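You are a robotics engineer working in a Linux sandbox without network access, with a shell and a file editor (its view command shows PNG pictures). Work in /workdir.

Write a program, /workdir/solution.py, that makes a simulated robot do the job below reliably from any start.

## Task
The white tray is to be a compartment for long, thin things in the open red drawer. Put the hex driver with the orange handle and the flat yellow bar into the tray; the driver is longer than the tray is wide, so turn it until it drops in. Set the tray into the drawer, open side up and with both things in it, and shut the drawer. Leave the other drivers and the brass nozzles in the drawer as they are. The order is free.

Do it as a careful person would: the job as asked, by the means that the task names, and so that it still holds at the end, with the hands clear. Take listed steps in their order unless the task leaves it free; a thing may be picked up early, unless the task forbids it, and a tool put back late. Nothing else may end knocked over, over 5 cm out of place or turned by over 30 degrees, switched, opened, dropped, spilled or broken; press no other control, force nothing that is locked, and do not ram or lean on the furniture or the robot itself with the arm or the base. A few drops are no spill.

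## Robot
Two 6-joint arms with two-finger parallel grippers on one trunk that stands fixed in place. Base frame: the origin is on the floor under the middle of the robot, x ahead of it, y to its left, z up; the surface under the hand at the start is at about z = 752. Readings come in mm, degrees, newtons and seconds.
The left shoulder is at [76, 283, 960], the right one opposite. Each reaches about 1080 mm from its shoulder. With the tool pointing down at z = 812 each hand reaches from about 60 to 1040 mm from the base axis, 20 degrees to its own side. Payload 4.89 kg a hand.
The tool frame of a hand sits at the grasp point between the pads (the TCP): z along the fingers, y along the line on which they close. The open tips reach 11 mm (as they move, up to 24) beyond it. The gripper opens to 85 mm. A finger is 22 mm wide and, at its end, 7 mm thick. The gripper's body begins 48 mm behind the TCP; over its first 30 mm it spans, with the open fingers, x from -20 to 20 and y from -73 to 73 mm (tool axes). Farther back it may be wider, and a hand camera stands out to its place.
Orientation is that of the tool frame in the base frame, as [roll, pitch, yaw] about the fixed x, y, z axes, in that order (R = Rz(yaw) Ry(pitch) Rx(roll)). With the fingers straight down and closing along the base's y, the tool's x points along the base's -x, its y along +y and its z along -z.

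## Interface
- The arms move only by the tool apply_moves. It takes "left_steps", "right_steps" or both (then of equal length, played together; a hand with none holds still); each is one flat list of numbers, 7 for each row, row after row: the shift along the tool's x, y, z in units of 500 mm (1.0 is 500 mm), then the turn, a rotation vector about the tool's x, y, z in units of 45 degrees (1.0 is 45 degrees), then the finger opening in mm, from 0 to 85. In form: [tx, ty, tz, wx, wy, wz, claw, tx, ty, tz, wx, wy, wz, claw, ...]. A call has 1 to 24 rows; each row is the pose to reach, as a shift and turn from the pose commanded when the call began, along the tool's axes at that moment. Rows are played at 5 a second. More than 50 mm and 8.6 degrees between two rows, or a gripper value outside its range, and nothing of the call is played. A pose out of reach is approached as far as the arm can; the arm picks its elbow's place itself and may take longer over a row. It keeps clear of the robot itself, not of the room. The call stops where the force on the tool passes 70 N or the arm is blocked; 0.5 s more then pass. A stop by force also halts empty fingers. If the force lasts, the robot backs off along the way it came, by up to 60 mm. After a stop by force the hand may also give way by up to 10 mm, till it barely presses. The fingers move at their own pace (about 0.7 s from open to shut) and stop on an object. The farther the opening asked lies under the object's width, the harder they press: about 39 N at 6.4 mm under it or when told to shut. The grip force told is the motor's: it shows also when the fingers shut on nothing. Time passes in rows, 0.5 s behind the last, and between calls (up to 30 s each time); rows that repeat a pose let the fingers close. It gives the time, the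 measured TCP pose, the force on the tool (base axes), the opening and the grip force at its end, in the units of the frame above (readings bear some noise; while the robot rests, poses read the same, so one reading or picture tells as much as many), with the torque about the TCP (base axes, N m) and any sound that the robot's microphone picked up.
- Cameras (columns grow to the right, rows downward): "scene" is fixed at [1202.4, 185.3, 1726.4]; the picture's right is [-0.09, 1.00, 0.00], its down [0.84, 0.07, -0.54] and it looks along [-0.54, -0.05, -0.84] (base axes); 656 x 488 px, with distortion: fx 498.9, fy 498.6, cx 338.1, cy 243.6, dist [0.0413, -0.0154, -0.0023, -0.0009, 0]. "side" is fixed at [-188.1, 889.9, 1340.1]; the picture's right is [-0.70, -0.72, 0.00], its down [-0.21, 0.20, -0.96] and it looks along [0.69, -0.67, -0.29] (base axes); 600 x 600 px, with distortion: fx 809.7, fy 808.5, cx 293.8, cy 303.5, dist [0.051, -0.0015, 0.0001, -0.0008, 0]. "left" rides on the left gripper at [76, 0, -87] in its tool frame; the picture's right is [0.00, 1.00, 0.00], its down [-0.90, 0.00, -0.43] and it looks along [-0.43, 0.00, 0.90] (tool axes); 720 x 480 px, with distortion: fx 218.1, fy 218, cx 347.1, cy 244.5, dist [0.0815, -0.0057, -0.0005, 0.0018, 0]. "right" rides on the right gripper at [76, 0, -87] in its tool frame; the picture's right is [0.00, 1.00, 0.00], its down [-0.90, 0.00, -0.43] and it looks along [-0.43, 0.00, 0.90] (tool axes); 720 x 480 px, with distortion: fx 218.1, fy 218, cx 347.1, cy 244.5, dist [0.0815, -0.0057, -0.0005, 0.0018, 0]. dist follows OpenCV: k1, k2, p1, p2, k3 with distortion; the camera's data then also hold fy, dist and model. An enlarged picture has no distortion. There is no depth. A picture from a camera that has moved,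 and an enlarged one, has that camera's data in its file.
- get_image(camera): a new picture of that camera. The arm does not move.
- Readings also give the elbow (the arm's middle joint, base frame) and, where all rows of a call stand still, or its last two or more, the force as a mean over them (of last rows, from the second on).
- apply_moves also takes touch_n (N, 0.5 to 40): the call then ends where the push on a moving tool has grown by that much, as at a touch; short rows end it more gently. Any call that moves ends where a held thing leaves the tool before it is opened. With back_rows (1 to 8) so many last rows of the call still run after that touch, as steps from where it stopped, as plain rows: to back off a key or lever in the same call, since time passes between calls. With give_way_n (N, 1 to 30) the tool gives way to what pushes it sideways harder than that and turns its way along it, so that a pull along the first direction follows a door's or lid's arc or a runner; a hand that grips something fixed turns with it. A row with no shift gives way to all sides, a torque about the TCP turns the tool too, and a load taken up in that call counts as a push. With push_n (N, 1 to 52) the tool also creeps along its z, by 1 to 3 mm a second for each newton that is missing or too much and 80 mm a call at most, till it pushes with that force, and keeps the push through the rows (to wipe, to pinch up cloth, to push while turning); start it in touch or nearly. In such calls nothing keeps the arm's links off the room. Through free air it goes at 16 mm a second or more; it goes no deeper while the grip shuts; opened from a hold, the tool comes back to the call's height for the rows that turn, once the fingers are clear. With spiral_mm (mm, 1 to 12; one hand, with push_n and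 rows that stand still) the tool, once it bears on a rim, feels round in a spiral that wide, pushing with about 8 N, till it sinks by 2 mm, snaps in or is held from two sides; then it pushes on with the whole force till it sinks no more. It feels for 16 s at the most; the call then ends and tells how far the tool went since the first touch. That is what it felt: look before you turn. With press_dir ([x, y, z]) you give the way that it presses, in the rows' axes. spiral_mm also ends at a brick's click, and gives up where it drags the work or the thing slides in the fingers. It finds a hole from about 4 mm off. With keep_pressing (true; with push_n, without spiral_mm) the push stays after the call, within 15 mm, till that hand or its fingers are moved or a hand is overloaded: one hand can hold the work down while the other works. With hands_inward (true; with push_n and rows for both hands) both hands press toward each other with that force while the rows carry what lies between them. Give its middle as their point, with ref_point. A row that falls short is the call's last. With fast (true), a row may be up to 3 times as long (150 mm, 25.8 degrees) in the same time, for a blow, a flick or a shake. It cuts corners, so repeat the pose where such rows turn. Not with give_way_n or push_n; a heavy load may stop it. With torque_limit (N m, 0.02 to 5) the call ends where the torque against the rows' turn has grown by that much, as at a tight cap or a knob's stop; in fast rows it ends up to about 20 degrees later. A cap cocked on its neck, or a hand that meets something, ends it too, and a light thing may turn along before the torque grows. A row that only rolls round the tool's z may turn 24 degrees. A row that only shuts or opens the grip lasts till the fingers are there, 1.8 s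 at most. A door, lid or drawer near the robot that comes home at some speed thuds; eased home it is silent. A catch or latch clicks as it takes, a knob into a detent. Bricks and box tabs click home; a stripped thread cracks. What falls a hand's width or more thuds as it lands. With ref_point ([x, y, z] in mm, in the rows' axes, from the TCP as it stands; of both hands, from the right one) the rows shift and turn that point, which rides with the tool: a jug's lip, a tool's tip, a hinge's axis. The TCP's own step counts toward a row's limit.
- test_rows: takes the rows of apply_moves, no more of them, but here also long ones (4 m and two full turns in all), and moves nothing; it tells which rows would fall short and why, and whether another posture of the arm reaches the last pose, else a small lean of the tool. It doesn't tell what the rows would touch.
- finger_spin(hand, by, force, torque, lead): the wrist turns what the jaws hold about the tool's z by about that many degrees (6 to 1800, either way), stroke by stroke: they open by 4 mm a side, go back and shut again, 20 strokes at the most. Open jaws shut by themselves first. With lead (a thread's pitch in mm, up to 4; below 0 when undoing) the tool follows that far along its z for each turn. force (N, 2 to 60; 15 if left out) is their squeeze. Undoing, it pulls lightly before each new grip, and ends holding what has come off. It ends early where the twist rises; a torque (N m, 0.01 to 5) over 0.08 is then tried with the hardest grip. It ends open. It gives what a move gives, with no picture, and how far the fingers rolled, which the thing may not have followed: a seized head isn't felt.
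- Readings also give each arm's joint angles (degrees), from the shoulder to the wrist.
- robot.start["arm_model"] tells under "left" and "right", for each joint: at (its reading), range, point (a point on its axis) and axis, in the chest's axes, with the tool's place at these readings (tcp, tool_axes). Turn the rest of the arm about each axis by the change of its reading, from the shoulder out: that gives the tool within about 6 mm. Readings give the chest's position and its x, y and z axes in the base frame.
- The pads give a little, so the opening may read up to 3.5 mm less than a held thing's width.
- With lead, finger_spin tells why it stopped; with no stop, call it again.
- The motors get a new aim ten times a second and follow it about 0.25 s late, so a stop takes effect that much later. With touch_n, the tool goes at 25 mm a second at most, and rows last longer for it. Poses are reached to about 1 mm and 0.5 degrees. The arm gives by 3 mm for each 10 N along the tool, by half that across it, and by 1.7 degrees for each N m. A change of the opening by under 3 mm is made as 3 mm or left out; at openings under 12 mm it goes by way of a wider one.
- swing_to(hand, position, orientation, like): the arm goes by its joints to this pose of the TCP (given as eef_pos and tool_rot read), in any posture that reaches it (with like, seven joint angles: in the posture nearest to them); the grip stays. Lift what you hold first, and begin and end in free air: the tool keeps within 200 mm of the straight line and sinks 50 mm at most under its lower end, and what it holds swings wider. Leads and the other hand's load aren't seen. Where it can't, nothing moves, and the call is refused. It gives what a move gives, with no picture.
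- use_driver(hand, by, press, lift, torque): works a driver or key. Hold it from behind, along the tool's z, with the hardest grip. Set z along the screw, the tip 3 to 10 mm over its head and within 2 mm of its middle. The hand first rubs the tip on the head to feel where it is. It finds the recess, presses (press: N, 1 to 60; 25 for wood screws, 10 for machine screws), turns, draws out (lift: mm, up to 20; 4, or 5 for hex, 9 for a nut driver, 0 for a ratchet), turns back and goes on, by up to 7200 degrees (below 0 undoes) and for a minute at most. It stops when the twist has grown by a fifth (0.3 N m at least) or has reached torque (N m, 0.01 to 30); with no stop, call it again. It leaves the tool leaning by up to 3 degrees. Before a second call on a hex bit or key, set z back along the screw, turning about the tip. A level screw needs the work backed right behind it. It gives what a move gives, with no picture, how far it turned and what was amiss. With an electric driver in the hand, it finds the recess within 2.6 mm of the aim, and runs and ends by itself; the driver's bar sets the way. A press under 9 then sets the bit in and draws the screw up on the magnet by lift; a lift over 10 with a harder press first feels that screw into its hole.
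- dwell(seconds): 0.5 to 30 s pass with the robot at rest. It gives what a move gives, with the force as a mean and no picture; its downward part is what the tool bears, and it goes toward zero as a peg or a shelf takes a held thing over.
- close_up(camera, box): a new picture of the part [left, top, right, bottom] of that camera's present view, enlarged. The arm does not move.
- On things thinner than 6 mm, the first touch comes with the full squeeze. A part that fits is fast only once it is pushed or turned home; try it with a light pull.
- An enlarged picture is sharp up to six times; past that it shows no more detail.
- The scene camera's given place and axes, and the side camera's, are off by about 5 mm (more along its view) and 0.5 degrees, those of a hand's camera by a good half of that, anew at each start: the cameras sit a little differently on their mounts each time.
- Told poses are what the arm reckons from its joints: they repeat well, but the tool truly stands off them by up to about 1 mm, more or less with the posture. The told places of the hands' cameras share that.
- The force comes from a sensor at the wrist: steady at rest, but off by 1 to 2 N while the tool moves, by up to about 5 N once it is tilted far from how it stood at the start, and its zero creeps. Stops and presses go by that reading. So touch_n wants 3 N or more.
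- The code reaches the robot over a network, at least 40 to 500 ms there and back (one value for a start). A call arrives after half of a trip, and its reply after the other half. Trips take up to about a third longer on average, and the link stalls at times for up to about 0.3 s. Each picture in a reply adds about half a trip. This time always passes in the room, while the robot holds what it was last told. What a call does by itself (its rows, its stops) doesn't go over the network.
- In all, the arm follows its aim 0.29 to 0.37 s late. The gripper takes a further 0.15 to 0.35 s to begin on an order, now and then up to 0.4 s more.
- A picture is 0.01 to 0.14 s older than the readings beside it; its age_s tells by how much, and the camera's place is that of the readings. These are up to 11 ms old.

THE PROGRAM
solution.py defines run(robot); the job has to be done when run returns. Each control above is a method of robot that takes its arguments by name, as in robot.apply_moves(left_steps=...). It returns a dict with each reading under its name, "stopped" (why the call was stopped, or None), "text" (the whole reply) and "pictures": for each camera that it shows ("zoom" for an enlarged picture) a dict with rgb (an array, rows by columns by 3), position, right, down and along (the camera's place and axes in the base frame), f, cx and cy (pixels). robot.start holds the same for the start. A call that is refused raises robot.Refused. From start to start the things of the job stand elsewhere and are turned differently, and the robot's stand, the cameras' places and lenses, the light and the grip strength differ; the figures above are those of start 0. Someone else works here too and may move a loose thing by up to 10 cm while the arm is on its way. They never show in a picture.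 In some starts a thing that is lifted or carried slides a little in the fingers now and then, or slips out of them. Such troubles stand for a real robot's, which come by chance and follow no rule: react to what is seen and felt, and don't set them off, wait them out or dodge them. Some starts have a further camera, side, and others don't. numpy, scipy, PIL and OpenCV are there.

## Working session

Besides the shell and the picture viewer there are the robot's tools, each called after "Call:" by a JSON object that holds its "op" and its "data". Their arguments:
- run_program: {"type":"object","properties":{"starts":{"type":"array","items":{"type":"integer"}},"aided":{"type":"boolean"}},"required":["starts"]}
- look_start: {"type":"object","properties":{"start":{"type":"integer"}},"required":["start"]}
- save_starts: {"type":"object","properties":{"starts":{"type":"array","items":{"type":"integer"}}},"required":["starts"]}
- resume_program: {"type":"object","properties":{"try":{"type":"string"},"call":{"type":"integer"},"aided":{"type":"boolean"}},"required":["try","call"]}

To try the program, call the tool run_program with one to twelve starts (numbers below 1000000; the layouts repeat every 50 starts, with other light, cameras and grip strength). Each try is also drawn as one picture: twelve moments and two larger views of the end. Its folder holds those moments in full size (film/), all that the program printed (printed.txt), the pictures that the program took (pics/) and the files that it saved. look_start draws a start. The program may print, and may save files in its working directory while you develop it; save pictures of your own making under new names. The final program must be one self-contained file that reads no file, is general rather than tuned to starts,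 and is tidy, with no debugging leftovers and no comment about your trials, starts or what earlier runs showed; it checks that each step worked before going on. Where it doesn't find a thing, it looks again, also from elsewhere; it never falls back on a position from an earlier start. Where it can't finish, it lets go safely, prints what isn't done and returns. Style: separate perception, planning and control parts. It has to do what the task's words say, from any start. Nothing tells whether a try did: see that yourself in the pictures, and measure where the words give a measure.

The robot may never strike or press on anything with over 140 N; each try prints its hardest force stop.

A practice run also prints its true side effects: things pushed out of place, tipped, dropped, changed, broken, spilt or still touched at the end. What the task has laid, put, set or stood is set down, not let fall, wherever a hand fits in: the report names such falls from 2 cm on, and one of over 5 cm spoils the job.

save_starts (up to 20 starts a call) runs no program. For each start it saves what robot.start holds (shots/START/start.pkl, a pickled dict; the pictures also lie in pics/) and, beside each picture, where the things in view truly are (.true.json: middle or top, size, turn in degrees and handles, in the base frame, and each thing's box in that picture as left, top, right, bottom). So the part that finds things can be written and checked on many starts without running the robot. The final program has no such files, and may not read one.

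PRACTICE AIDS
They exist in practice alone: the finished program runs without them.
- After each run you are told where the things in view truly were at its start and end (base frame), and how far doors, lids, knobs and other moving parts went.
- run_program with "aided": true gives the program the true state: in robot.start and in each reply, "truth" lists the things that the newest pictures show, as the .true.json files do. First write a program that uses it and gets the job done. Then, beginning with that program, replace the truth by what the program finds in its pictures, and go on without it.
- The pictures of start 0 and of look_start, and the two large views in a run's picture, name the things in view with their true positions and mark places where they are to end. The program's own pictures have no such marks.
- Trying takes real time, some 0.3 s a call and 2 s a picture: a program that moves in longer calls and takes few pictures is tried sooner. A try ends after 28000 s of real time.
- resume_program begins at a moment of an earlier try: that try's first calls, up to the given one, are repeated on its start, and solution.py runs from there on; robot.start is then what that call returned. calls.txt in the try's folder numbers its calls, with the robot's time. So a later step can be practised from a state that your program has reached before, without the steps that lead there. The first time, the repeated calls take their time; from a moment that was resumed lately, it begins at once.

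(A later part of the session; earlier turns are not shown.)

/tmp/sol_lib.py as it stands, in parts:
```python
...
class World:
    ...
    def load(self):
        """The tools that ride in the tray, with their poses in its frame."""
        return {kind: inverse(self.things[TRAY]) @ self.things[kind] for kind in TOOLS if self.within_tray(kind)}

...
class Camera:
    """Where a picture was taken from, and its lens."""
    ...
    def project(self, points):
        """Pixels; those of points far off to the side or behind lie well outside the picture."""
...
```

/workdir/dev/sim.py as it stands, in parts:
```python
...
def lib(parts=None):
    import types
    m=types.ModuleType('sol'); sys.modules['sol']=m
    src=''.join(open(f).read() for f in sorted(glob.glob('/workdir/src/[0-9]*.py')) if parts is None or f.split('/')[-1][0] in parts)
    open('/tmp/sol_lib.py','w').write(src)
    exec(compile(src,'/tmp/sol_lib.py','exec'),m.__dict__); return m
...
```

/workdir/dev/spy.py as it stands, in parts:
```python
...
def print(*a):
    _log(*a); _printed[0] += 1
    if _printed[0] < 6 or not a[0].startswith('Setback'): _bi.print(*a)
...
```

Call:
{"op": "run_program", "data": {"starts": [30,31,32,33,34,35,36,37,38,39]}}

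```text
start 30: the program ran to its end; ended at 181 s after 68 calls; force stops 0; side effects: none; picture: runs/023_start30/film.png
truly, at the start (base frame, mm): hex driver middle [1018.0, 58.0, 910.0], turned 122.0 degrees; white sorting tray top [794.0, 100.0, 903.0], turned 91.0 degrees; test bar middle [758.0, -336.0, 905.0], turned -24.0 degrees; sorting tray middle [794.0, 100.0, 911.0], turned 91.0 degrees; inside of the third island drawer top [594.0, -83.0, 752.0], turned -90.0 degrees; third island drawer middle [536.0, -83.0, 784.0], slid to 300.0 (shut 0.0, open 312.0); brass nozzle middle [547.0, -257.0, 762.0], turned -104.0 degrees; brass nozzle middle [548.0, -293.0, 762.0], turned -77.0 degrees; hex driver middle [456.0, 37.0, 762.0], turned -78.0 degrees; brass nozzle middle [548.0, -203.0, 762.0], turned -84.0 degrees; hex driver middle [647.0, 32.0, 762.0], turned -77.0 degrees; brass nozzle middle [549.0, -164.0, 762.0], turned -76.0 degrees; brass nozzle middle [548.0, -110.0, 762.0], turned -97.0 degrees
truly, at the end (base frame, mm): hex driver middle [867.0, 47.0, 765.0], turned 101.0 degrees; test bar middle [826.0, 38.0, 760.0], turned 102.0 degrees; sorting tray middle [850.0, 43.0, 763.0], turned 102.0 degrees; third island drawer middle [836.0, -83.0, 784.0], slid to -0.0 (shut 0.0, open 312.0)
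truly, parts that move: third island drawer slides from 0 (shut) to 312 (open) mm: 300 at the start, -0 to 300 on the way, -0 at the end; white printer print head slides from -90 (shut) to 90 (open) mm: 0 at the start, 0 to 0 on the way, 0 at the end; white printer gantry slides from -100 (shut) to 10 (open) mm: -0 at the start, -0 to -0 on the way, -0 at the end; white printer model dial turns from 0 (shut) to 60 (open) degrees: -0 at the start, -0 to -0 on the way, -0 at the end; white printer bed carriage slides from -50 (shut) to 30 (open) mm: -0 at the start, -0 to -0 on the way, -0 at the end; second island drawer slides from 0 (shut) to 312 (open) mm: 0 at the start, 0 to 0 on the way, 0 at the end; third pull-out board slides from 0 (shut) to 300 (open) mm: 0 at the start, 0 to 0 on the way, 0 at the end; fourth island drawer slides from 0 (shut) to 312 (open) mm: 0 at the start, 0 to 0 on the way, 0 at the end
Done: both things lie in the tray, the tray is in the drawer, and the drawer is shut.

start 31: the program ran to its end; ended at 187 s after 81 calls; force stops 0; side effects: none; picture: runs/023_start31/film.png
truly, at the start (base frame, mm): hex driver middle [820.0, 70.0, 910.0], turned 177.0 degrees; white sorting tray top [850.0, -17.0, 903.0], turned 0.0 degrees; test bar middle [759.0, -139.0, 905.0], turned -34.0 degrees; sorting tray middle [850.0, -17.0, 911.0], turned 0.0 degrees; inside of the third island drawer top [594.0, -33.0, 752.0], turned -90.0 degrees; third island drawer middle [536.0, -33.0, 784.0], slid to 300.0 (shut 0.0, open 312.0); brass nozzle middle [548.0, -243.0, 762.0], turned -77.0 degrees; brass nozzle middle [547.0, -207.0, 762.0], turned -104.0 degrees; brass nozzle middle [548.0, -153.0, 762.0], turned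 -84.0 degrees; brass nozzle middle [549.0, -114.0, 762.0], turned -76.0 degrees; hex driver middle [647.0, 82.0, 762.0], turned -77.0 degrees; brass nozzle middle [548.0, -60.0, 762.0], turned -97.0 degrees; hex driver middle [456.0, 87.0, 762.0], turned -78.0 degrees
truly, at the end (base frame, mm): hex driver middle [866.0, 92.0, 765.0], turned 103.0 degrees; test bar middle [824.0, 94.0, 760.0], turned -77.0 degrees; sorting tray middle [850.0, 88.0, 763.0], turned -78.0 degrees; third island drawer middle [836.0, -33.0, 784.0], slid to -0.0 (shut 0.0, open 312.0)
truly, parts that move: third island drawer slides from 0 (shut) to 312 (open) mm: 300 at the start, -0 to 300 on the way, -0 at the end; white printer model dial turns from 0 (shut) to 60 (open) degrees: -0 at the start, -0 to -0 on the way, -0 at the end; white printer bed carriage slides from -50 (shut) to 30 (open) mm: -0 at the start, -0 to -0 on the way, -0 at the end; second island drawer slides from 0 (shut) to 312 (open) mm: 0 at the start, 0 to 0 on the way, 0 at the end; third pull-out board slides from 0 (shut) to 300 (open) mm: 0 at the start, 0 to 0 on the way, 0 at the end
Done: both things lie in the tray, the tray is in the drawer, and the drawer is shut.

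start 32: the program ran to its end; ended at 172 s after 85 calls; force stops 0; side effects: none; picture: runs/023_start32/film.png
truly, at the start (base frame, mm): hex driver middle [774.0, 276.0, 910.0], turned 139.0 degrees; white sorting tray top [815.0, 90.0, 903.0], turned -177.0 degrees; test bar middle [768.0, -74.0, 905.0], turned 28.0 degrees; sorting tray middle [815.0, 90.0, 911.0], turned -177.0 degrees; inside of the third island drawer top [594.0, -33.0, 752.0], turned -90.0 degrees; third island drawer middle [536.0, -33.0, 784.0], slid to 300.0 (shut 0.0, open 312.0); brass nozzle middle [548.0, -243.0, 762.0], turned -77.0 degrees; brass nozzle middle [547.0, -207.0, 762.0], turned -104.0 degrees; white printer model dial middle [1015.0, -275.0, 940.0], turned to -0.0 degrees (shut 0.0, open 60.0); brass nozzle middle [548.0, -153.0, 762.0], turned -84.0 degrees; hex driver middle [647.0, 82.0, 762.0], turned -77.0 degrees; brass nozzle middle [549.0, -114.0, 762.0], turned -76.0 degrees; white printer gantry middle [1058.0, -425.0, 1232.0], slid to -0.0 (shut -100.0, open 10.0); white printer print head middle [1055.0, -425.0, 1249.0], slid to 0.0 (shut -90.0, open 90.0); hex driver middle [456.0, 87.0, 762.0], turned -78.0 degrees; white printer bed carriage middle [1073.0, -425.0, 1021.0], slid to -0.0 (shut -50.0, open 30.0)
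truly, at the end (base frame, mm): hex driver middle [863.0, 94.0, 765.0], turned 102.0 degrees; test bar middle [818.0, 84.0, 760.0], turned -78.0 degrees; sorting tray middle [845.0, 88.0, 763.0], turned 102.0 degrees; third island drawer middle [836.0, -33.0, 784.0], slid to -0.0 (shut 0.0, open 312.0)
truly, parts that move: third island drawer slides from 0 (shut) to 312 (open) mm: 300 at the start, -0 to 300 on the way, -0 at the end; white printer model dial turns from 0 (shut) to 60 (open) degrees: -0 at the start, -0 to -0 on the way, -0 at the end; white printer gantry slides from -100 (shut) to 10 (open) mm: -0 at the start, -0 to -0 on the way, -0 at the end; white printer print head slides from -90 (shut) to 90 (open) mm: 0 at the start, 0 to 0 on the way, 0 at the end; white printer bed carriage slides from -50 (shut) to 30 (open) mm: -0 at the start, -0 to -0 on the way, -0 at the end; second island drawer slides from 0 (shut) to 312 (open) mm: 0 at the start, 0 to 0 on the way, 0 at the end; second pull-out board slides from 0 (shut) to 300 (open) mm: 0 at the start, 0 to 0 on the way, 0 at the end; third pull-out board slides from 0 (shut) to 300 (open) mm: 0 at the start, 0 to 0 on the way, 0 at the end
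Setback: the bar has slipped out of the fingers.
Setback: the left hand did not get through (stopped in row 4 (left hand): the held thing left the tool; the commanded pose is now the measured one).
Done: both things lie in the tray, the tray is in the drawer, and the drawer is shut.

start 33: the program ran to its end; ended at 246 s after 112 calls; force stops 0; side effects: none; picture: runs/023_start33/film.png
truly, at the start (base frame, mm): hex driver middle [850.0, 224.0, 910.0], turned 37.0 degrees; white sorting tray top [973.0, -10.0, 903.0], turned 168.0 degrees; test bar middle [789.0, -142.0, 905.0], turned 63.0 degrees; sorting tray middle [973.0, -10.0, 911.0], turned 168.0 degrees; inside of the third island drawer top [594.0, -33.0, 752.0], turned -90.0 degrees; third island drawer middle [536.0, -33.0, 784.0], slid to 300.0 (shut 0.0, open 312.0); brass nozzle middle [547.0, -207.0, 762.0], turned -104.0 degrees; brass nozzle middle [548.0, -243.0, 762.0], turned -77.0 degrees; brass nozzle middle [548.0, -153.0, 762.0], turned -84.0 degrees; brass nozzle middle [549.0, -114.0, 762.0], turned -76.0 degrees; brass nozzle middle [548.0, -60.0, 762.0], turned -97.0 degrees
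truly, at the end (base frame, mm): hex driver middle [836.0, 63.0, 765.0], turned -77.0 degrees; test bar middle [876.0, 79.0, 760.0], turned -77.0 degrees; sorting tray middle [851.0, 70.0, 763.0], turned 102.0 degrees; third island drawer middle [836.0, -33.0, 784.0], slid to -0.0 (shut 0.0, open 312.0)
truly, parts that move: third island drawer slides from 0 (shut) to 312 (open) mm: 300 at the start, -0 to 300 on the way, -0 at the end; white printer print head slides from -90 (shut) to 90 (open) mm: 0 at the start, 0 to 0 on the way, 0 at the end; white printer gantry slides from -100 (shut) to 10 (open) mm: -0 at the start, -0 to -0 on the way, -0 at the end; white printer model dial turns from 0 (shut) to 60 (open) degrees: -0 at the start, -0 to -0 on the way, -0 at the end; white printer bed carriage slides from -50 (shut) to 30 (open) mm: -0 at the start, -0 to -0 on the way, -0 at the end; third pull-out board slides from 0 (shut) to 300 (open) mm: 0 at the start, 0 to 0 on the way, 0 at the end; second island drawer slides from 0 (shut) to 312 (open) mm: 0 at the start, 0 to 0 on the way, 0 at the end; second pull-out board slides from 0 (shut) to 300 (open) mm: 0 at the start, 0 to 0 on the way, 0 at the end
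Setback: the right hand did not get through (stopped in row 6 (right hand): the held thing left the tool; the commanded pose is now the measured one).
Setback: the fingers missed the driver.
Setback: the left hand did not get through (stopped in row 4 (left hand): the held thing left the tool; the commanded pose is now the measured one).
Done: both things lie in the tray, the tray is in the drawer, and the drawer is shut.

start 34: the program ran to its end; ended at 173 s after 67 calls; force stops 0; side effects: none; picture: runs/023_start34/film.png
truly, at the start (base frame, mm): hex driver middle [772.0, 304.0, 910.0], turned -9.0 degrees; white sorting tray top [812.0, 34.0, 903.0], turned 175.0 degrees; test bar middle [772.0, -208.0, 905.0], turned -162.0 degrees; sorting tray middle [812.0, 34.0, 911.0], turned 175.0 degrees; inside of the third island drawer top [544.0, 17.0, 752.0], turned -90.0 degrees; third island drawer middle [486.0, 17.0, 784.0], slid to 300.0 (shut 0.0, open 312.0); brass nozzle middle [498.0, -193.0, 762.0], turned -77.0 degrees; brass nozzle middle [497.0, -157.0, 762.0], turned -104.0 degrees; brass nozzle middle [498.0, -103.0, 762.0], turned -84.0 degrees; brass nozzle middle [499.0, -64.0, 762.0], turned -76.0 degrees; brass nozzle middle [498.0, -10.0, 762.0], turned -97.0 degrees; hex driver middle [597.0, 132.0, 762.0], turned -77.0 degrees; hex driver middle [406.0, 137.0, 762.0], turned -78.0 degrees
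truly, at the end (base frame, mm): hex driver middle [786.0, 118.0, 765.0], turned -77.0 degrees; test bar middle [824.0, 132.0, 760.0], turned 103.0 degrees; sorting tray middle [802.0, 121.0, 763.0], turned 102.0 degrees; third island drawer middle [786.0, 17.0, 784.0], slid to -0.0 (shut 0.0, open 312.0)
truly, parts that move: third island drawer slides from 0 (shut) to 312 (open) mm: 300 at the start, -0 to 300 on the way, -0 at the end; white printer model dial turns from 0 (shut) to 60 (open) degrees: -0 at the start, -0 to -0 on the way, -0 at the end; white printer print head slides from -90 (shut) to 90 (open) mm: 0 at the start, 0 to 0 on the way, 0 at the end; white printer gantry slides from -100 (shut) to 10 (open) mm: -0 at the start, -0 to -0 on the way, -0 at the end; white printer bed carriage slides from -50 (shut) to 30 (open) mm: -0 at the start, -0 to -0 on the way, -0 at the end; second island drawer slides from 0 (shut) to 312 (open) mm: 0 at the start, 0 to 0 on the way, 0 at the end; third pull-out board slides from 0 (shut) to 300 (open) mm: 0 at the start, 0 to 0 on the way, 0 at the end; second pull-out board slides from 0 (shut) to 300 (open) mm: 0 at the start, 0 to 0 on the way, 0 at the end
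Done: both things lie in the tray, the tray is in the drawer, and the drawer is shut.

start 35: the program ran to its end; ended at 165 s after 75 calls; force stops 0; side effects: none; picture: runs/023_start35/film.png
truly, at the start (base frame, mm): hex driver middle [781.0, 202.0, 910.0], turned -101.0 degrees; white sorting tray top [801.0, 18.0, 903.0], turned -166.0 degrees; test bar middle [962.0, -116.0, 905.0], turned 40.0 degrees; sorting tray middle [801.0, 18.0, 911.0], turned -166.0 degrees; inside of the third island drawer top [494.0, -133.0, 752.0], turned -90.0 degrees; third island drawer middle [436.0, -133.0, 784.0], slid to 300.0 (shut 0.0, open 312.0); brass nozzle middle [449.0, -214.0, 762.0], turned -76.0 degrees; brass nozzle middle [448.0, -253.0, 762.0], turned -84.0 degrees; brass nozzle middle [448.0, -160.0, 762.0], turned -97.0 degrees; brass nozzle middle [447.0, -307.0, 762.0], turned -104.0 degrees; hex driver middle [547.0, -18.0, 762.0], turned -77.0 degrees; brass nozzle middle [448.0, -343.0, 762.0], turned -77.0 degrees; printed cube middle [880.0, 234.0, 914.0], turned 0.0 degrees; hex driver middle [356.0, -13.0, 762.0], turned -78.0 degrees
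truly, at the end (base frame, mm): hex driver middle [736.0, -29.0, 765.0], turned -78.0 degrees; test bar middle [777.0, -24.0, 760.0], turned 100.0 degrees; sorting tray middle [753.0, -25.0, 763.0], turned -78.0 degrees; third island drawer middle [736.0, -133.0, 784.0], slid to -0.0 (shut 0.0, open 312.0)
truly, parts that move: third island drawer slides from 0 (shut) to 312 (open) mm: 300 at the start, -0 to 300 on the way, -0 at the end; white printer model dial turns from 0 (shut) to 60 (open) degrees: -0 at the start, -0 to -0 on the way, -0 at the end; white printer print head slides from -90 (shut) to 90 (open) mm: 0 at the start, 0 to 0 on the way, 0 at the end; white printer gantry slides from -100 (shut) to 10 (open) mm: -0 at the start, -0 to -0 on the way, -0 at the end; white printer bed carriage slides from -50 (shut) to 30 (open) mm: -0 at the start, -0 to -0 on the way, -0 at the end; second island drawer slides from 0 (shut) to 312 (open) mm: 0 at the start, 0 to 0 on the way, 0 at the end; second pull-out board slides from 0 (shut) to 300 (open) mm: 0 at the start, 0 to 0 on the way, 0 at the end; third pull-out board slides from 0 (shut) to 300 (open) mm: 0 at the start, 0 to 0 on the way, 0 at the end
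Done: both things lie in the tray, the tray is in the drawer, and the drawer is shut.

start 36: the program ran to its end; ended at 198 s after 81 calls; force stops 0; side effects: none; picture: runs/023_start36/film.png
truly, at the start (base frame, mm): hex driver middle [800.0, 307.0, 910.0], turned -24.0 degrees; white sorting tray top [888.0, 45.0, 903.0], turned 158.0 degrees; test bar middle [831.0, -305.0, 905.0], turned -70.0 degrees; sorting tray middle [888.0, 45.0, 911.0], turned 158.0 degrees; inside of the third island drawer top [594.0, -83.0, 752.0], turned -90.0 degrees; third island drawer middle [536.0, -83.0, 784.0], slid to 300.0 (shut 0.0, open 312.0); brass nozzle middle [548.0, -293.0, 762.0], turned -77.0 degrees; brass nozzle middle [547.0, -257.0, 762.0], turned -104.0 degrees; brass nozzle middle [548.0, -203.0, 762.0], turned -84.0 degrees; brass nozzle middle [549.0, -164.0, 762.0], turned -76.0 degrees; brass nozzle middle [548.0, -110.0, 762.0], turned -97.0 degrees; hex driver middle [456.0, 37.0, 762.0], turned -78.0 degrees; hex driver middle [647.0, 32.0, 762.0], turned -77.0 degrees; white printer model dial middle [1015.0, -325.0, 940.0], turned to -0.0 degrees (shut 0.0, open 60.0)
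truly, at the end (base frame, mm): hex driver middle [836.0, 23.0, 765.0], turned -79.0 degrees; test bar middle [877.0, 31.0, 760.0], turned -79.0 degrees; sorting tray middle [853.0, 25.0, 763.0], turned 102.0 degrees; third island drawer middle [836.0, -83.0, 784.0], slid to -0.0 (shut 0.0, open 312.0)
truly, parts that move: third island drawer slides from 0 (shut) to 312 (open) mm: 300 at the start, 0 to 300 on the way, -0 at the end; white printer model dial turns from 0 (shut) to 60 (open) degrees: -0 at the start, -0 to -0 on the way, -0 at the end; white printer gantry slides from -100 (shut) to 10 (open) mm: -0 at the start, -0 to -0 on the way, -0 at the end; white printer bed carriage slides from -50 (shut) to 30 (open) mm: -0 at the start, -0 to -0 on the way, -0 at the end; second island drawer slides from 0 (shut) to 312 (open) mm: 0 at the start, 0 to 0 on the way, 0 at the end; second pull-out board slides from 0 (shut) to 300 (open) mm: 0 at the start, 0 to 0 on the way, 0 at the end; third pull-out board slides from 0 (shut) to 300 (open) mm: 0 at the start, 0 to 0 on the way, 0 at the end; white printer home button slides from 0 (shut) to 3 (open) mm: -0 at the start, -0 to -0 on the way, -0 at the end
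Setback: the fingers missed the driver.
Done: both things lie in the tray, the tray is in the drawer, and the drawer is shut.

start 37: the program ran to its end; ended at 155 s after 65 calls; force stops 0; side effects: none; picture: runs/023_start37/film.png
truly, at the start (base frame, mm): hex driver middle [813.0, 287.0, 910.0], turned 17.0 degrees; white sorting tray top [938.0, 71.0, 903.0], turned -14.0 degrees; test bar middle [714.0, -228.0, 905.0], turned 153.0 degrees; sorting tray middle [938.0, 71.0, 911.0], turned -14.0 degrees; inside of the third island drawer top [544.0, 17.0, 752.0], turned -90.0 degrees; third island drawer middle [486.0, 17.0, 784.0], slid to 300.0 (shut 0.0, open 312.0); brass nozzle middle [497.0, -157.0, 762.0], turned -104.0 degrees; brass nozzle middle [498.0, -193.0, 762.0], turned -77.0 degrees; brass nozzle middle [498.0, -103.0, 762.0], turned -84.0 degrees; brass nozzle middle [499.0, -64.0, 762.0], turned -76.0 degrees; brass nozzle middle [498.0, -10.0, 762.0], turned -97.0 degrees; hex driver middle [597.0, 132.0, 762.0], turned -77.0 degrees; hex driver middle [406.0, 137.0, 762.0], turned -78.0 degrees
truly, at the end (base frame, mm): hex driver middle [788.0, 122.0, 765.0], turned 102.0 degrees; test bar middle [831.0, 130.0, 760.0], turned -79.0 degrees; sorting tray middle [804.0, 128.0, 763.0], turned 102.0 degrees; third island drawer middle [786.0, 17.0, 784.0], slid to -0.0 (shut 0.0, open 312.0)
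truly, parts that move: third island drawer slides from 0 (shut) to 312 (open) mm: 300 at the start, -0 to 300 on the way, -0 at the end; white printer model dial turns from 0 (shut) to 60 (open) degrees: -0 at the start, -0 to -0 on the way, -0 at the end; white printer print head slides from -90 (shut) to 90 (open) mm: 0 at the start, 0 to 0 on the way, 0 at the end; white printer gantry slides from -100 (shut) to 10 (open) mm: -0 at the start, -0 to -0 on the way, -0 at the end; white printer bed carriage slides from -50 (shut) to 30 (open) mm: -0 at the start, -0 to -0 on the way, -0 at the end; second island drawer slides from 0 (shut) to 312 (open) mm: 0 at the start, 0 to 0 on the way, 0 at the end; third pull-out board slides from 0 (shut) to 300 (open) mm: 0 at the start, 0 to 0 on the way, 0 at the end; fourth island drawer slides from 0 (shut) to 312 (open) mm: 0 at the start, 0 to 0 on the way, 0 at the end
Done: both things lie in the tray, the tray is in the drawer, and the drawer is shut.

start 38: the program ran to its end; ended at 176 s after 77 calls; force stops 0; side effects: none; picture: runs/023_start38/film.png
truly, at the start (base frame, mm): hex driver middle [893.0, 238.0, 910.0], turned -103.0 degrees; white sorting tray top [930.0, 30.0, 903.0], turned -133.0 degrees; test bar middle [822.0, -243.0, 905.0], turned -178.0 degrees; sorting tray middle [930.0, 30.0, 911.0], turned -133.0 degrees; inside of the third island drawer top [594.0, -33.0, 752.0], turned -90.0 degrees; third island drawer middle [536.0, -33.0, 784.0], slid to 300.0 (shut 0.0, open 312.0); hex driver middle [456.0, 87.0, 762.0], turned -78.0 degrees; hex driver middle [647.0, 82.0, 762.0], turned -77.0 degrees; brass nozzle middle [548.0, -243.0, 762.0], turned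 -77.0 degrees; brass nozzle middle [547.0, -207.0, 762.0], turned -104.0 degrees; brass nozzle middle [548.0, -153.0, 762.0], turned -84.0 degrees
truly, at the end (base frame, mm): hex driver middle [870.0, 81.0, 765.0], turned -78.0 degrees; test bar middle [829.0, 72.0, 760.0], turned -78.0 degrees; sorting tray middle [854.0, 79.0, 763.0], turned -78.0 degrees; third island drawer middle [836.0, -33.0, 784.0], slid to -0.0 (shut 0.0, open 312.0)
truly, parts that move: third island drawer slides from 0 (shut) to 312 (open) mm: 300 at the start, -0 to 300 on the way, -0 at the end; white printer gantry slides from -100 (shut) to 10 (open) mm: -0 at the start, -0 to -0 on the way, -0 at the end; white printer model dial turns from 0 (shut) to 60 (open) degrees: -0 at the start, -0 to -0 on the way, -0 at the end; white printer bed carriage slides from -50 (shut) to 30 (open) mm: -0 at the start, -0 to -0 on the way, -0 at the end; third pull-out board slides from 0 (shut) to 300 (open) mm: 0 at the start, 0 to 0 on the way, 0 at the end; second island drawer slides from 0 (shut) to 312 (open) mm: 0 at the start, 0 to 0 on the way, 0 at the end; white printer home button slides from 0 (shut) to 3 (open) mm: -0 at the start, -0 to -0 on the way, -0 at the end; fourth island drawer slides from 0 (shut) to 312 (open) mm: 0 at the start, 0 to 0 on the way, 0 at the end
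Setback: the fingers missed the bar.
Done: both things lie in the tray, the tray is in the drawer, and the drawer is shut.

start 39: the program ran to its end; ended at 220 s after 104 calls; force stops 0; side effects: none; picture: runs/023_start39/film.png
truly, at the start (base frame, mm): hex driver middle [787.0, 216.0, 910.0], turned -82.0 degrees; white sorting tray top [905.0, -58.0, 903.0], turned -151.0 degrees; test bar middle [746.0, -514.0, 905.0], turned 142.0 degrees; sorting tray middle [905.0, -58.0, 911.0], turned -151.0 degrees; inside of the third island drawer top [544.0, -83.0, 752.0], turned -90.0 degrees; third island drawer middle [486.0, -83.0, 784.0], slid to 300.0 (shut 0.0, open 312.0); brass nozzle middle [497.0, -257.0, 762.0], turned -104.0 degrees; brass nozzle middle [498.0, -293.0, 762.0], turned -77.0 degrees; brass nozzle middle [498.0, -203.0, 762.0], turned -84.0 degrees; brass nozzle middle [499.0, -164.0, 762.0], turned -76.0 degrees; hex driver middle [597.0, 32.0, 762.0], turned -77.0 degrees; brass nozzle middle [498.0, -110.0, 762.0], turned -97.0 degrees; hex driver middle [406.0, 37.0, 762.0], turned -78.0 degrees
truly, at the end (base frame, mm): hex driver middle [828.0, 26.0, 765.0], turned -82.0 degrees; test bar middle [779.0, 13.0, 760.0], turned -84.0 degrees; sorting tray middle [802.0, 22.0, 763.0], turned -78.0 degrees; third island drawer middle [786.0, -83.0, 784.0], slid to -0.0 (shut 0.0, open 312.0)
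truly, parts that move: third island drawer slides from 0 (shut) to 312 (open) mm: 300 at the start, -0 to 300 on the way, -0 at the end; white printer gantry slides from -100 (shut) to 10 (open) mm: -0 at the start, -0 to -0 on the way, -0 at the end; white printer print head slides from -90 (shut) to 90 (open) mm: 0 at the start, 0 to 0 on the way, 0 at the end; white printer bed carriage slides from -50 (shut) to 30 (open) mm: -0 at the start, -0 to -0 on the way, -0 at the end; white printer model dial turns from 0 (shut) to 60 (open) degrees: -0 at the start, -0 to -0 on the way, -0 at the end; third pull-out board slides from 0 (shut) to 300 (open) mm: 0 at the start, 0 to 0 on the way, 0 at the end; second island drawer slides from 0 (shut) to 312 (open) mm: 0 at the start, 0 to 0 on the way, 0 at the end; second pull-out board slides from 0 (shut) to 300 (open) mm: 0 at the start, 0 to 0 on the way, 0 at the end
Setback: the tray has slipped out of the fingers.
Setback: the right hand did not get through (stopped in row 4 (right hand): the held thing left the tool; the commanded pose is now the measured one).
Done: both things lie in the tray, the tray is in the drawer, and the drawer is shut.
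```

```bash
cd /workdir; python - <<'E'
import numpy as np
R={30:((867,47,101),(826,38,102),(850,43,102)),31:((866,92,103),(824,94,-77),(850,88,-78)),32:((863,94,102),(818,84,-78),(845,88,102)),33:((836,63,-77),(876,79,-77),(851,70,102)),34:((786,118,-77),(824,132,103),(802,121,102)),35:((736,-29,-78),(777,-24,100),(753,-25,-78)),36:((836,23,-79),(877,31,-79),(853,25,102)),37:((788,122,102),(831,130,-79),(804,128,102)),38:((870,81,-78),(829,72,-78),(854,79,-78)),39:((828,26,-82),(779,13,-84),(802,22,-78))}
def rot(a): a=np.radians(a); return np.array([[np.cos(a),-np.sin(a)],[np.sin(a),np.cos(a)]])
for s,(d,b,t) in R.items():
    o=[]
    for p,pts in ((d,[(-77,10),(-77,-10),(11,10),(11,-10),(77,2),(77,-2)]),(b,[(x,y) for x in(-55,55) for y in(-8,8)])):
        q=(np.array(pts)@rot(p[2]).T+p[:2]-np.array(t[:2]))@rot(t[2]); o.append(round(float((np.array([82,57])-abs(q)).min()),1))
    print(s,'gap to walls driver, bar',o)
E
ls runs/023_start36 runs/023_start36/pics | head -60; cat runs/023_start36/calls.txt | cut -c1-160 | head -50
```

```text
30 gap to walls driver, bar [4.6, 24.5]
31 gap to walls driver, bar [4.4, 15.6]
32 gap to walls driver, bar [2.9, 21.8]
33 gap to walls driver, bar [1.2, 21.7]
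34 gap to walls driver, bar [4.4, 20.7]
35 gap to walls driver, bar [4.6, 22.7]
36 gap to walls driver, bar [3.3, 23.3]
37 gap to walls driver, bar [2.5, 21.2]
38 gap to walls driver, bar [3.6, 23.1]
39 gap to walls driver, bar [3.6, 18.9]
runs/023_start36:
calls.txt
film
film.png
pics
printed.txt
solution.py

runs/023_start36/pics:
000_left.json
000_left.png
000_right.json
000_right.png
000_scene.json
000_scene.png
000_side.json
000_side.png
004_right.json
004_right.png
008_left.json
008_left.png
009_zoom.json
009_zoom.png
010_zoom.json
010_zoom.png
014_right.json
014_right.png
015_zoom.json
015_zoom.png
017_zoom.json
017_zoom.png
021_zoom.json
021_zoom.png
030_left.json
030_left.png
031_zoom.json
031_zoom.png
034_zoom.json
034_zoom.png
041_zoom.json
041_zoom.png
043_zoom.json
043_zoom.png
050_zoom.json
050_zoom.png
054_zoom.json
054_zoom.png
061_zoom.json
061_zoom.png
064_zoom.json
064_zoom.png
070_zoom.json
070_zoom.png
076_zoom.json
076_zoom.png
082_zoom.json
082_zoom.png
084_zoom.json
084_zoom.png
087_zoom.json
1 3.6 s apply_moves
2 5.8 s apply_moves
3 6.2 s get_image
4 10.7 s apply_moves
5 15.7 s apply_moves
6 16.0 s get_image
7 17.6 s close_up
8 18.9 s close_up
9 24.8 s apply_moves
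10 28.9 s apply_moves
11 29.3 s get_image
12 30.9 s close_up
13 32.9 s close_up
14 38.8 s apply_moves
15 43.2 s apply_moves
16 43.6 s close_up
17 46.0 s apply_moves
18 48.6 s apply_moves
19 50.3 s apply_moves
20 52.3 s apply_moves
21 54.4 s apply_moves
22 56.6 s apply_moves
23 57.0 s get_image
24 58.2 s close_up
25 62.0 s apply_moves
26 62.4 s close_up
27 64.0 s apply_moves
28 66.5 s apply_moves
29 68.4 s apply_moves
30 70.1 s apply_moves
31 70.6 s close_up
32 73.7 s apply_moves
33 74.1 s close_up
34 75.9 s apply_moves
35 78.7 s apply_moves
36 80.5 s apply_moves
37 82.4 s apply_moves
38 82.8 s close_up
39 89.0 s apply_moves
40 93.7 s apply_moves
41 94.1 s close_up
42 95.8 s apply_moves
43 98.5 s apply_moves
44 100.3 s apply_moves
45 102.1 s apply_moves
46 102.4 s close_up
47 106.6 s apply_moves
48 107.0 s close_up
49 108.9 s apply_moves
50 111.7 s apply_moves
```

View /workdir/runs/023_start39/film.png

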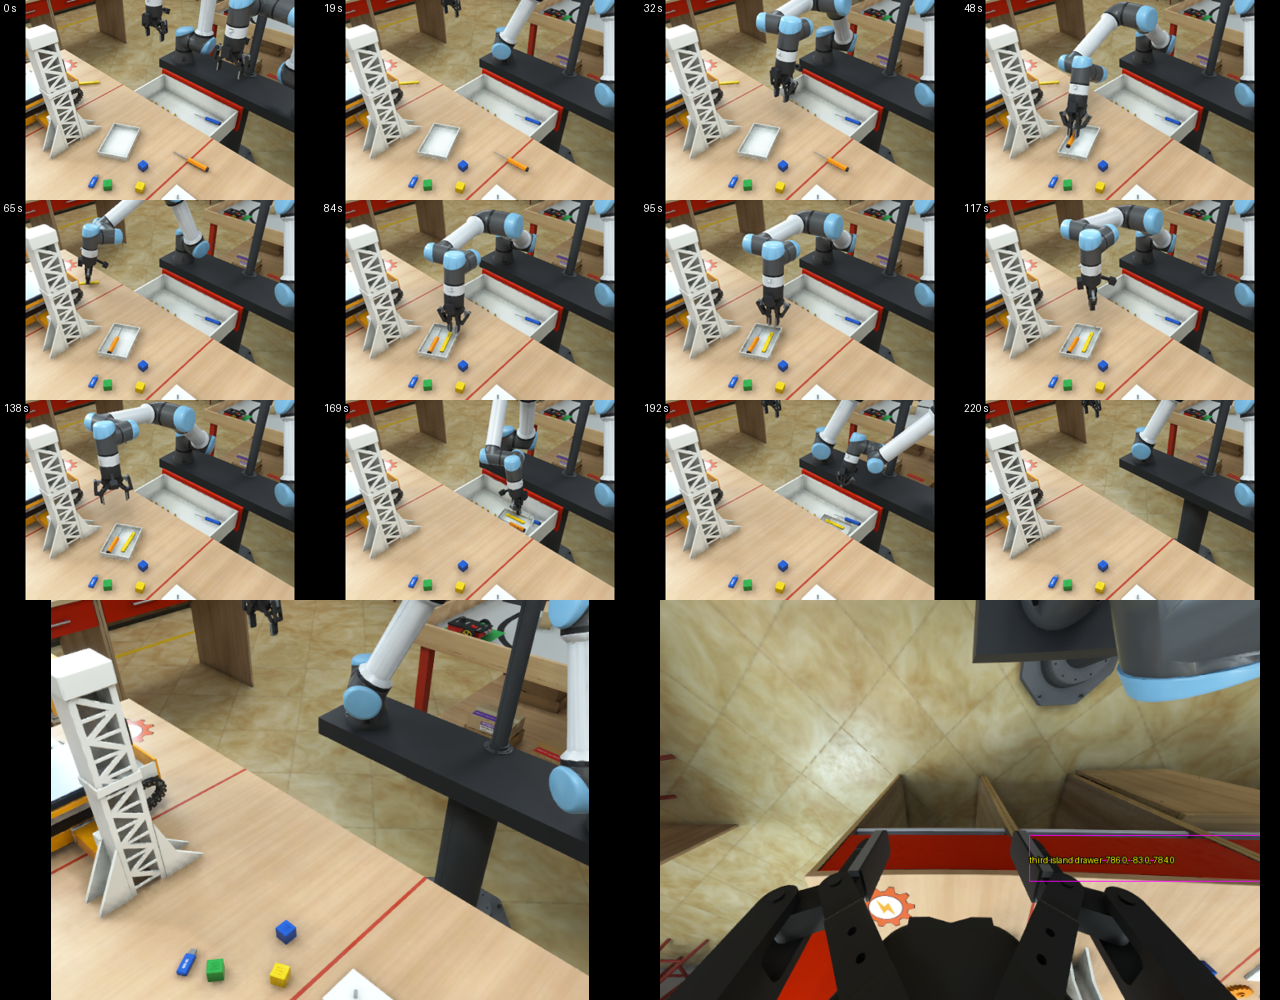

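```bash
cd /workdir; for s in 33 36 38; do echo == $s; ls runs/023_start$s/pics/*.png | xargs -n1 basename | tr '\n' ' '; echo; grep -n -E "get_image|close_up" runs/023_start$s/calls.txt | cut -d: -f2 | awk '{printf "%s:%s ",$1,$4}'; echo; done
```

```text
== 33
000_left.png 000_right.png 000_scene.png 000_side.png 004_right.png 008_left.png 009_zoom.png 011_zoom.png 012_zoom.png 016_right.png 017_zoom.png 024_zoom.png 030_zoom.png 040_right.png 041_zoom.png 045_zoom.png 054_left.png 055_zoom.png 058_zoom.png 064_zoom.png 066_zoom.png 072_zoom.png 076_zoom.png 082_zoom.png 085_zoom.png 091_zoom.png 095_zoom.png 104_left.png 105_zoom.png 108_left.png 109_zoom.png 111_left.png 112_zoom.png 115_zoom.png 120_zoom.png 123_zoom.png 128_zoom.png 
3:get_image 6:get_image 7:close_up 8:close_up 9:close_up 12:get_image 13:close_up 17:close_up 22:close_up 29:get_image 30:close_up 33:close_up 40:get_image 41:close_up 43:close_up 48:close_up 50:close_up 55:close_up 58:close_up 63:close_up 65:close_up 70:close_up 73:close_up 81:get_image 82:close_up 84:get_image 85:close_up 87:get_image 88:close_up 90:close_up 95:close_up 97:close_up 102:close_up 
== 36
000_left.png 000_right.png 000_scene.png 000_side.png 004_right.png 008_left.png 009_zoom.png 010_zoom.png 014_right.png 015_zoom.png 017_zoom.png 021_zoom.png 030_left.png 031_zoom.png 034_zoom.png 041_zoom.png 043_zoom.png 050_zoom.png 054_zoom.png 061_zoom.png 064_zoom.png 070_zoom.png 076_zoom.png 082_zoom.png 084_zoom.png 087_zoom.png 093_zoom.png 
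3:get_image 6:get_image 7:close_up 8:close_up 11:get_image 12:close_up 13:close_up 16:close_up 23:get_image 24:close_up 26:close_up 31:close_up 33:close_up 38:close_up 41:close_up 46:close_up 48:close_up 53:close_up 57:close_up 62:close_up 64:close_up 66:close_up 71:close_up 
== 38
000_left.png 000_right.png 000_scene.png 000_side.png 004_right.png 008_left.png 009_zoom.png 010_zoom.png 011_zoom.png 015_right.png 017_zoom.png 020_zoom.png 026_zoom.png 028_zoom.png 035_zoom.png 039_zoom.png 048_right.png 049_zoom.png 052_zoom.png 059_zoom.png 061_zoom.png 068_zoom.png 070_zoom.png 077_zoom.png 080_zoom.png 086_zoom.png 
3:get_image 6:get_image 7:close_up 8:close_up 9:close_up 12:get_image 13:close_up 15:close_up 20:close_up 22:close_up 27:close_up 30:close_up 37:get_image 38:close_up 40:close_up 45:close_up 47:close_up 52:close_up 54:close_up 59:close_up 61:close_up 66:close_up 
```

```bash
cd /workdir/dev; export PYTHONPATH=.:$PYTHONPATH; python - <<'E'
import json, cv2, numpy as np
from sim import lib
S=lib('01')
def top(s,n,c,z=908):
    d=json.load(open(f'../runs/023_start{s}/pics/{n}.json')); d=d.get('camera',d) if isinstance(d.get('camera'),dict) else d
    rgb=cv2.imread(f'../runs/023_start{s}/pics/{n}.png'); 
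    try: cam=S.Camera({**d,'rgb':rgb,'f':d.get('f',d.get('fx'))})
    except Exception: print(d); raise
    u=np.arange(-180,180,1.0); X,Y=np.meshgrid(u,u,indexing='ij'); P=np.stack([c[0]-X,c[1]-Y,0*X+z],-1)
    im=cv2.remap(rgb,np.float32(cam.project(P)),None,cv2.INTER_LINEAR); cv2.drawMarker(im,(180,180),(255,0,0)); cv2.putText(im,f'{s} {n}',(4,16),0,.5,(0,0,255),1); return im
rows=[[top(33,'045_zoom',(850,224)),top(36,'021_zoom',(800,307)),top(38,'039_zoom',(822,-243))],[top(33,'054_left',(850,224)),top(36,'030_left',(800,307)),top(38,'048_right',(822,-243))]]
cv2.imwrite('/tmp/miss.png',np.vstack([np.hstack(r) for r in rows]))
E
```

```text
(no output)
```

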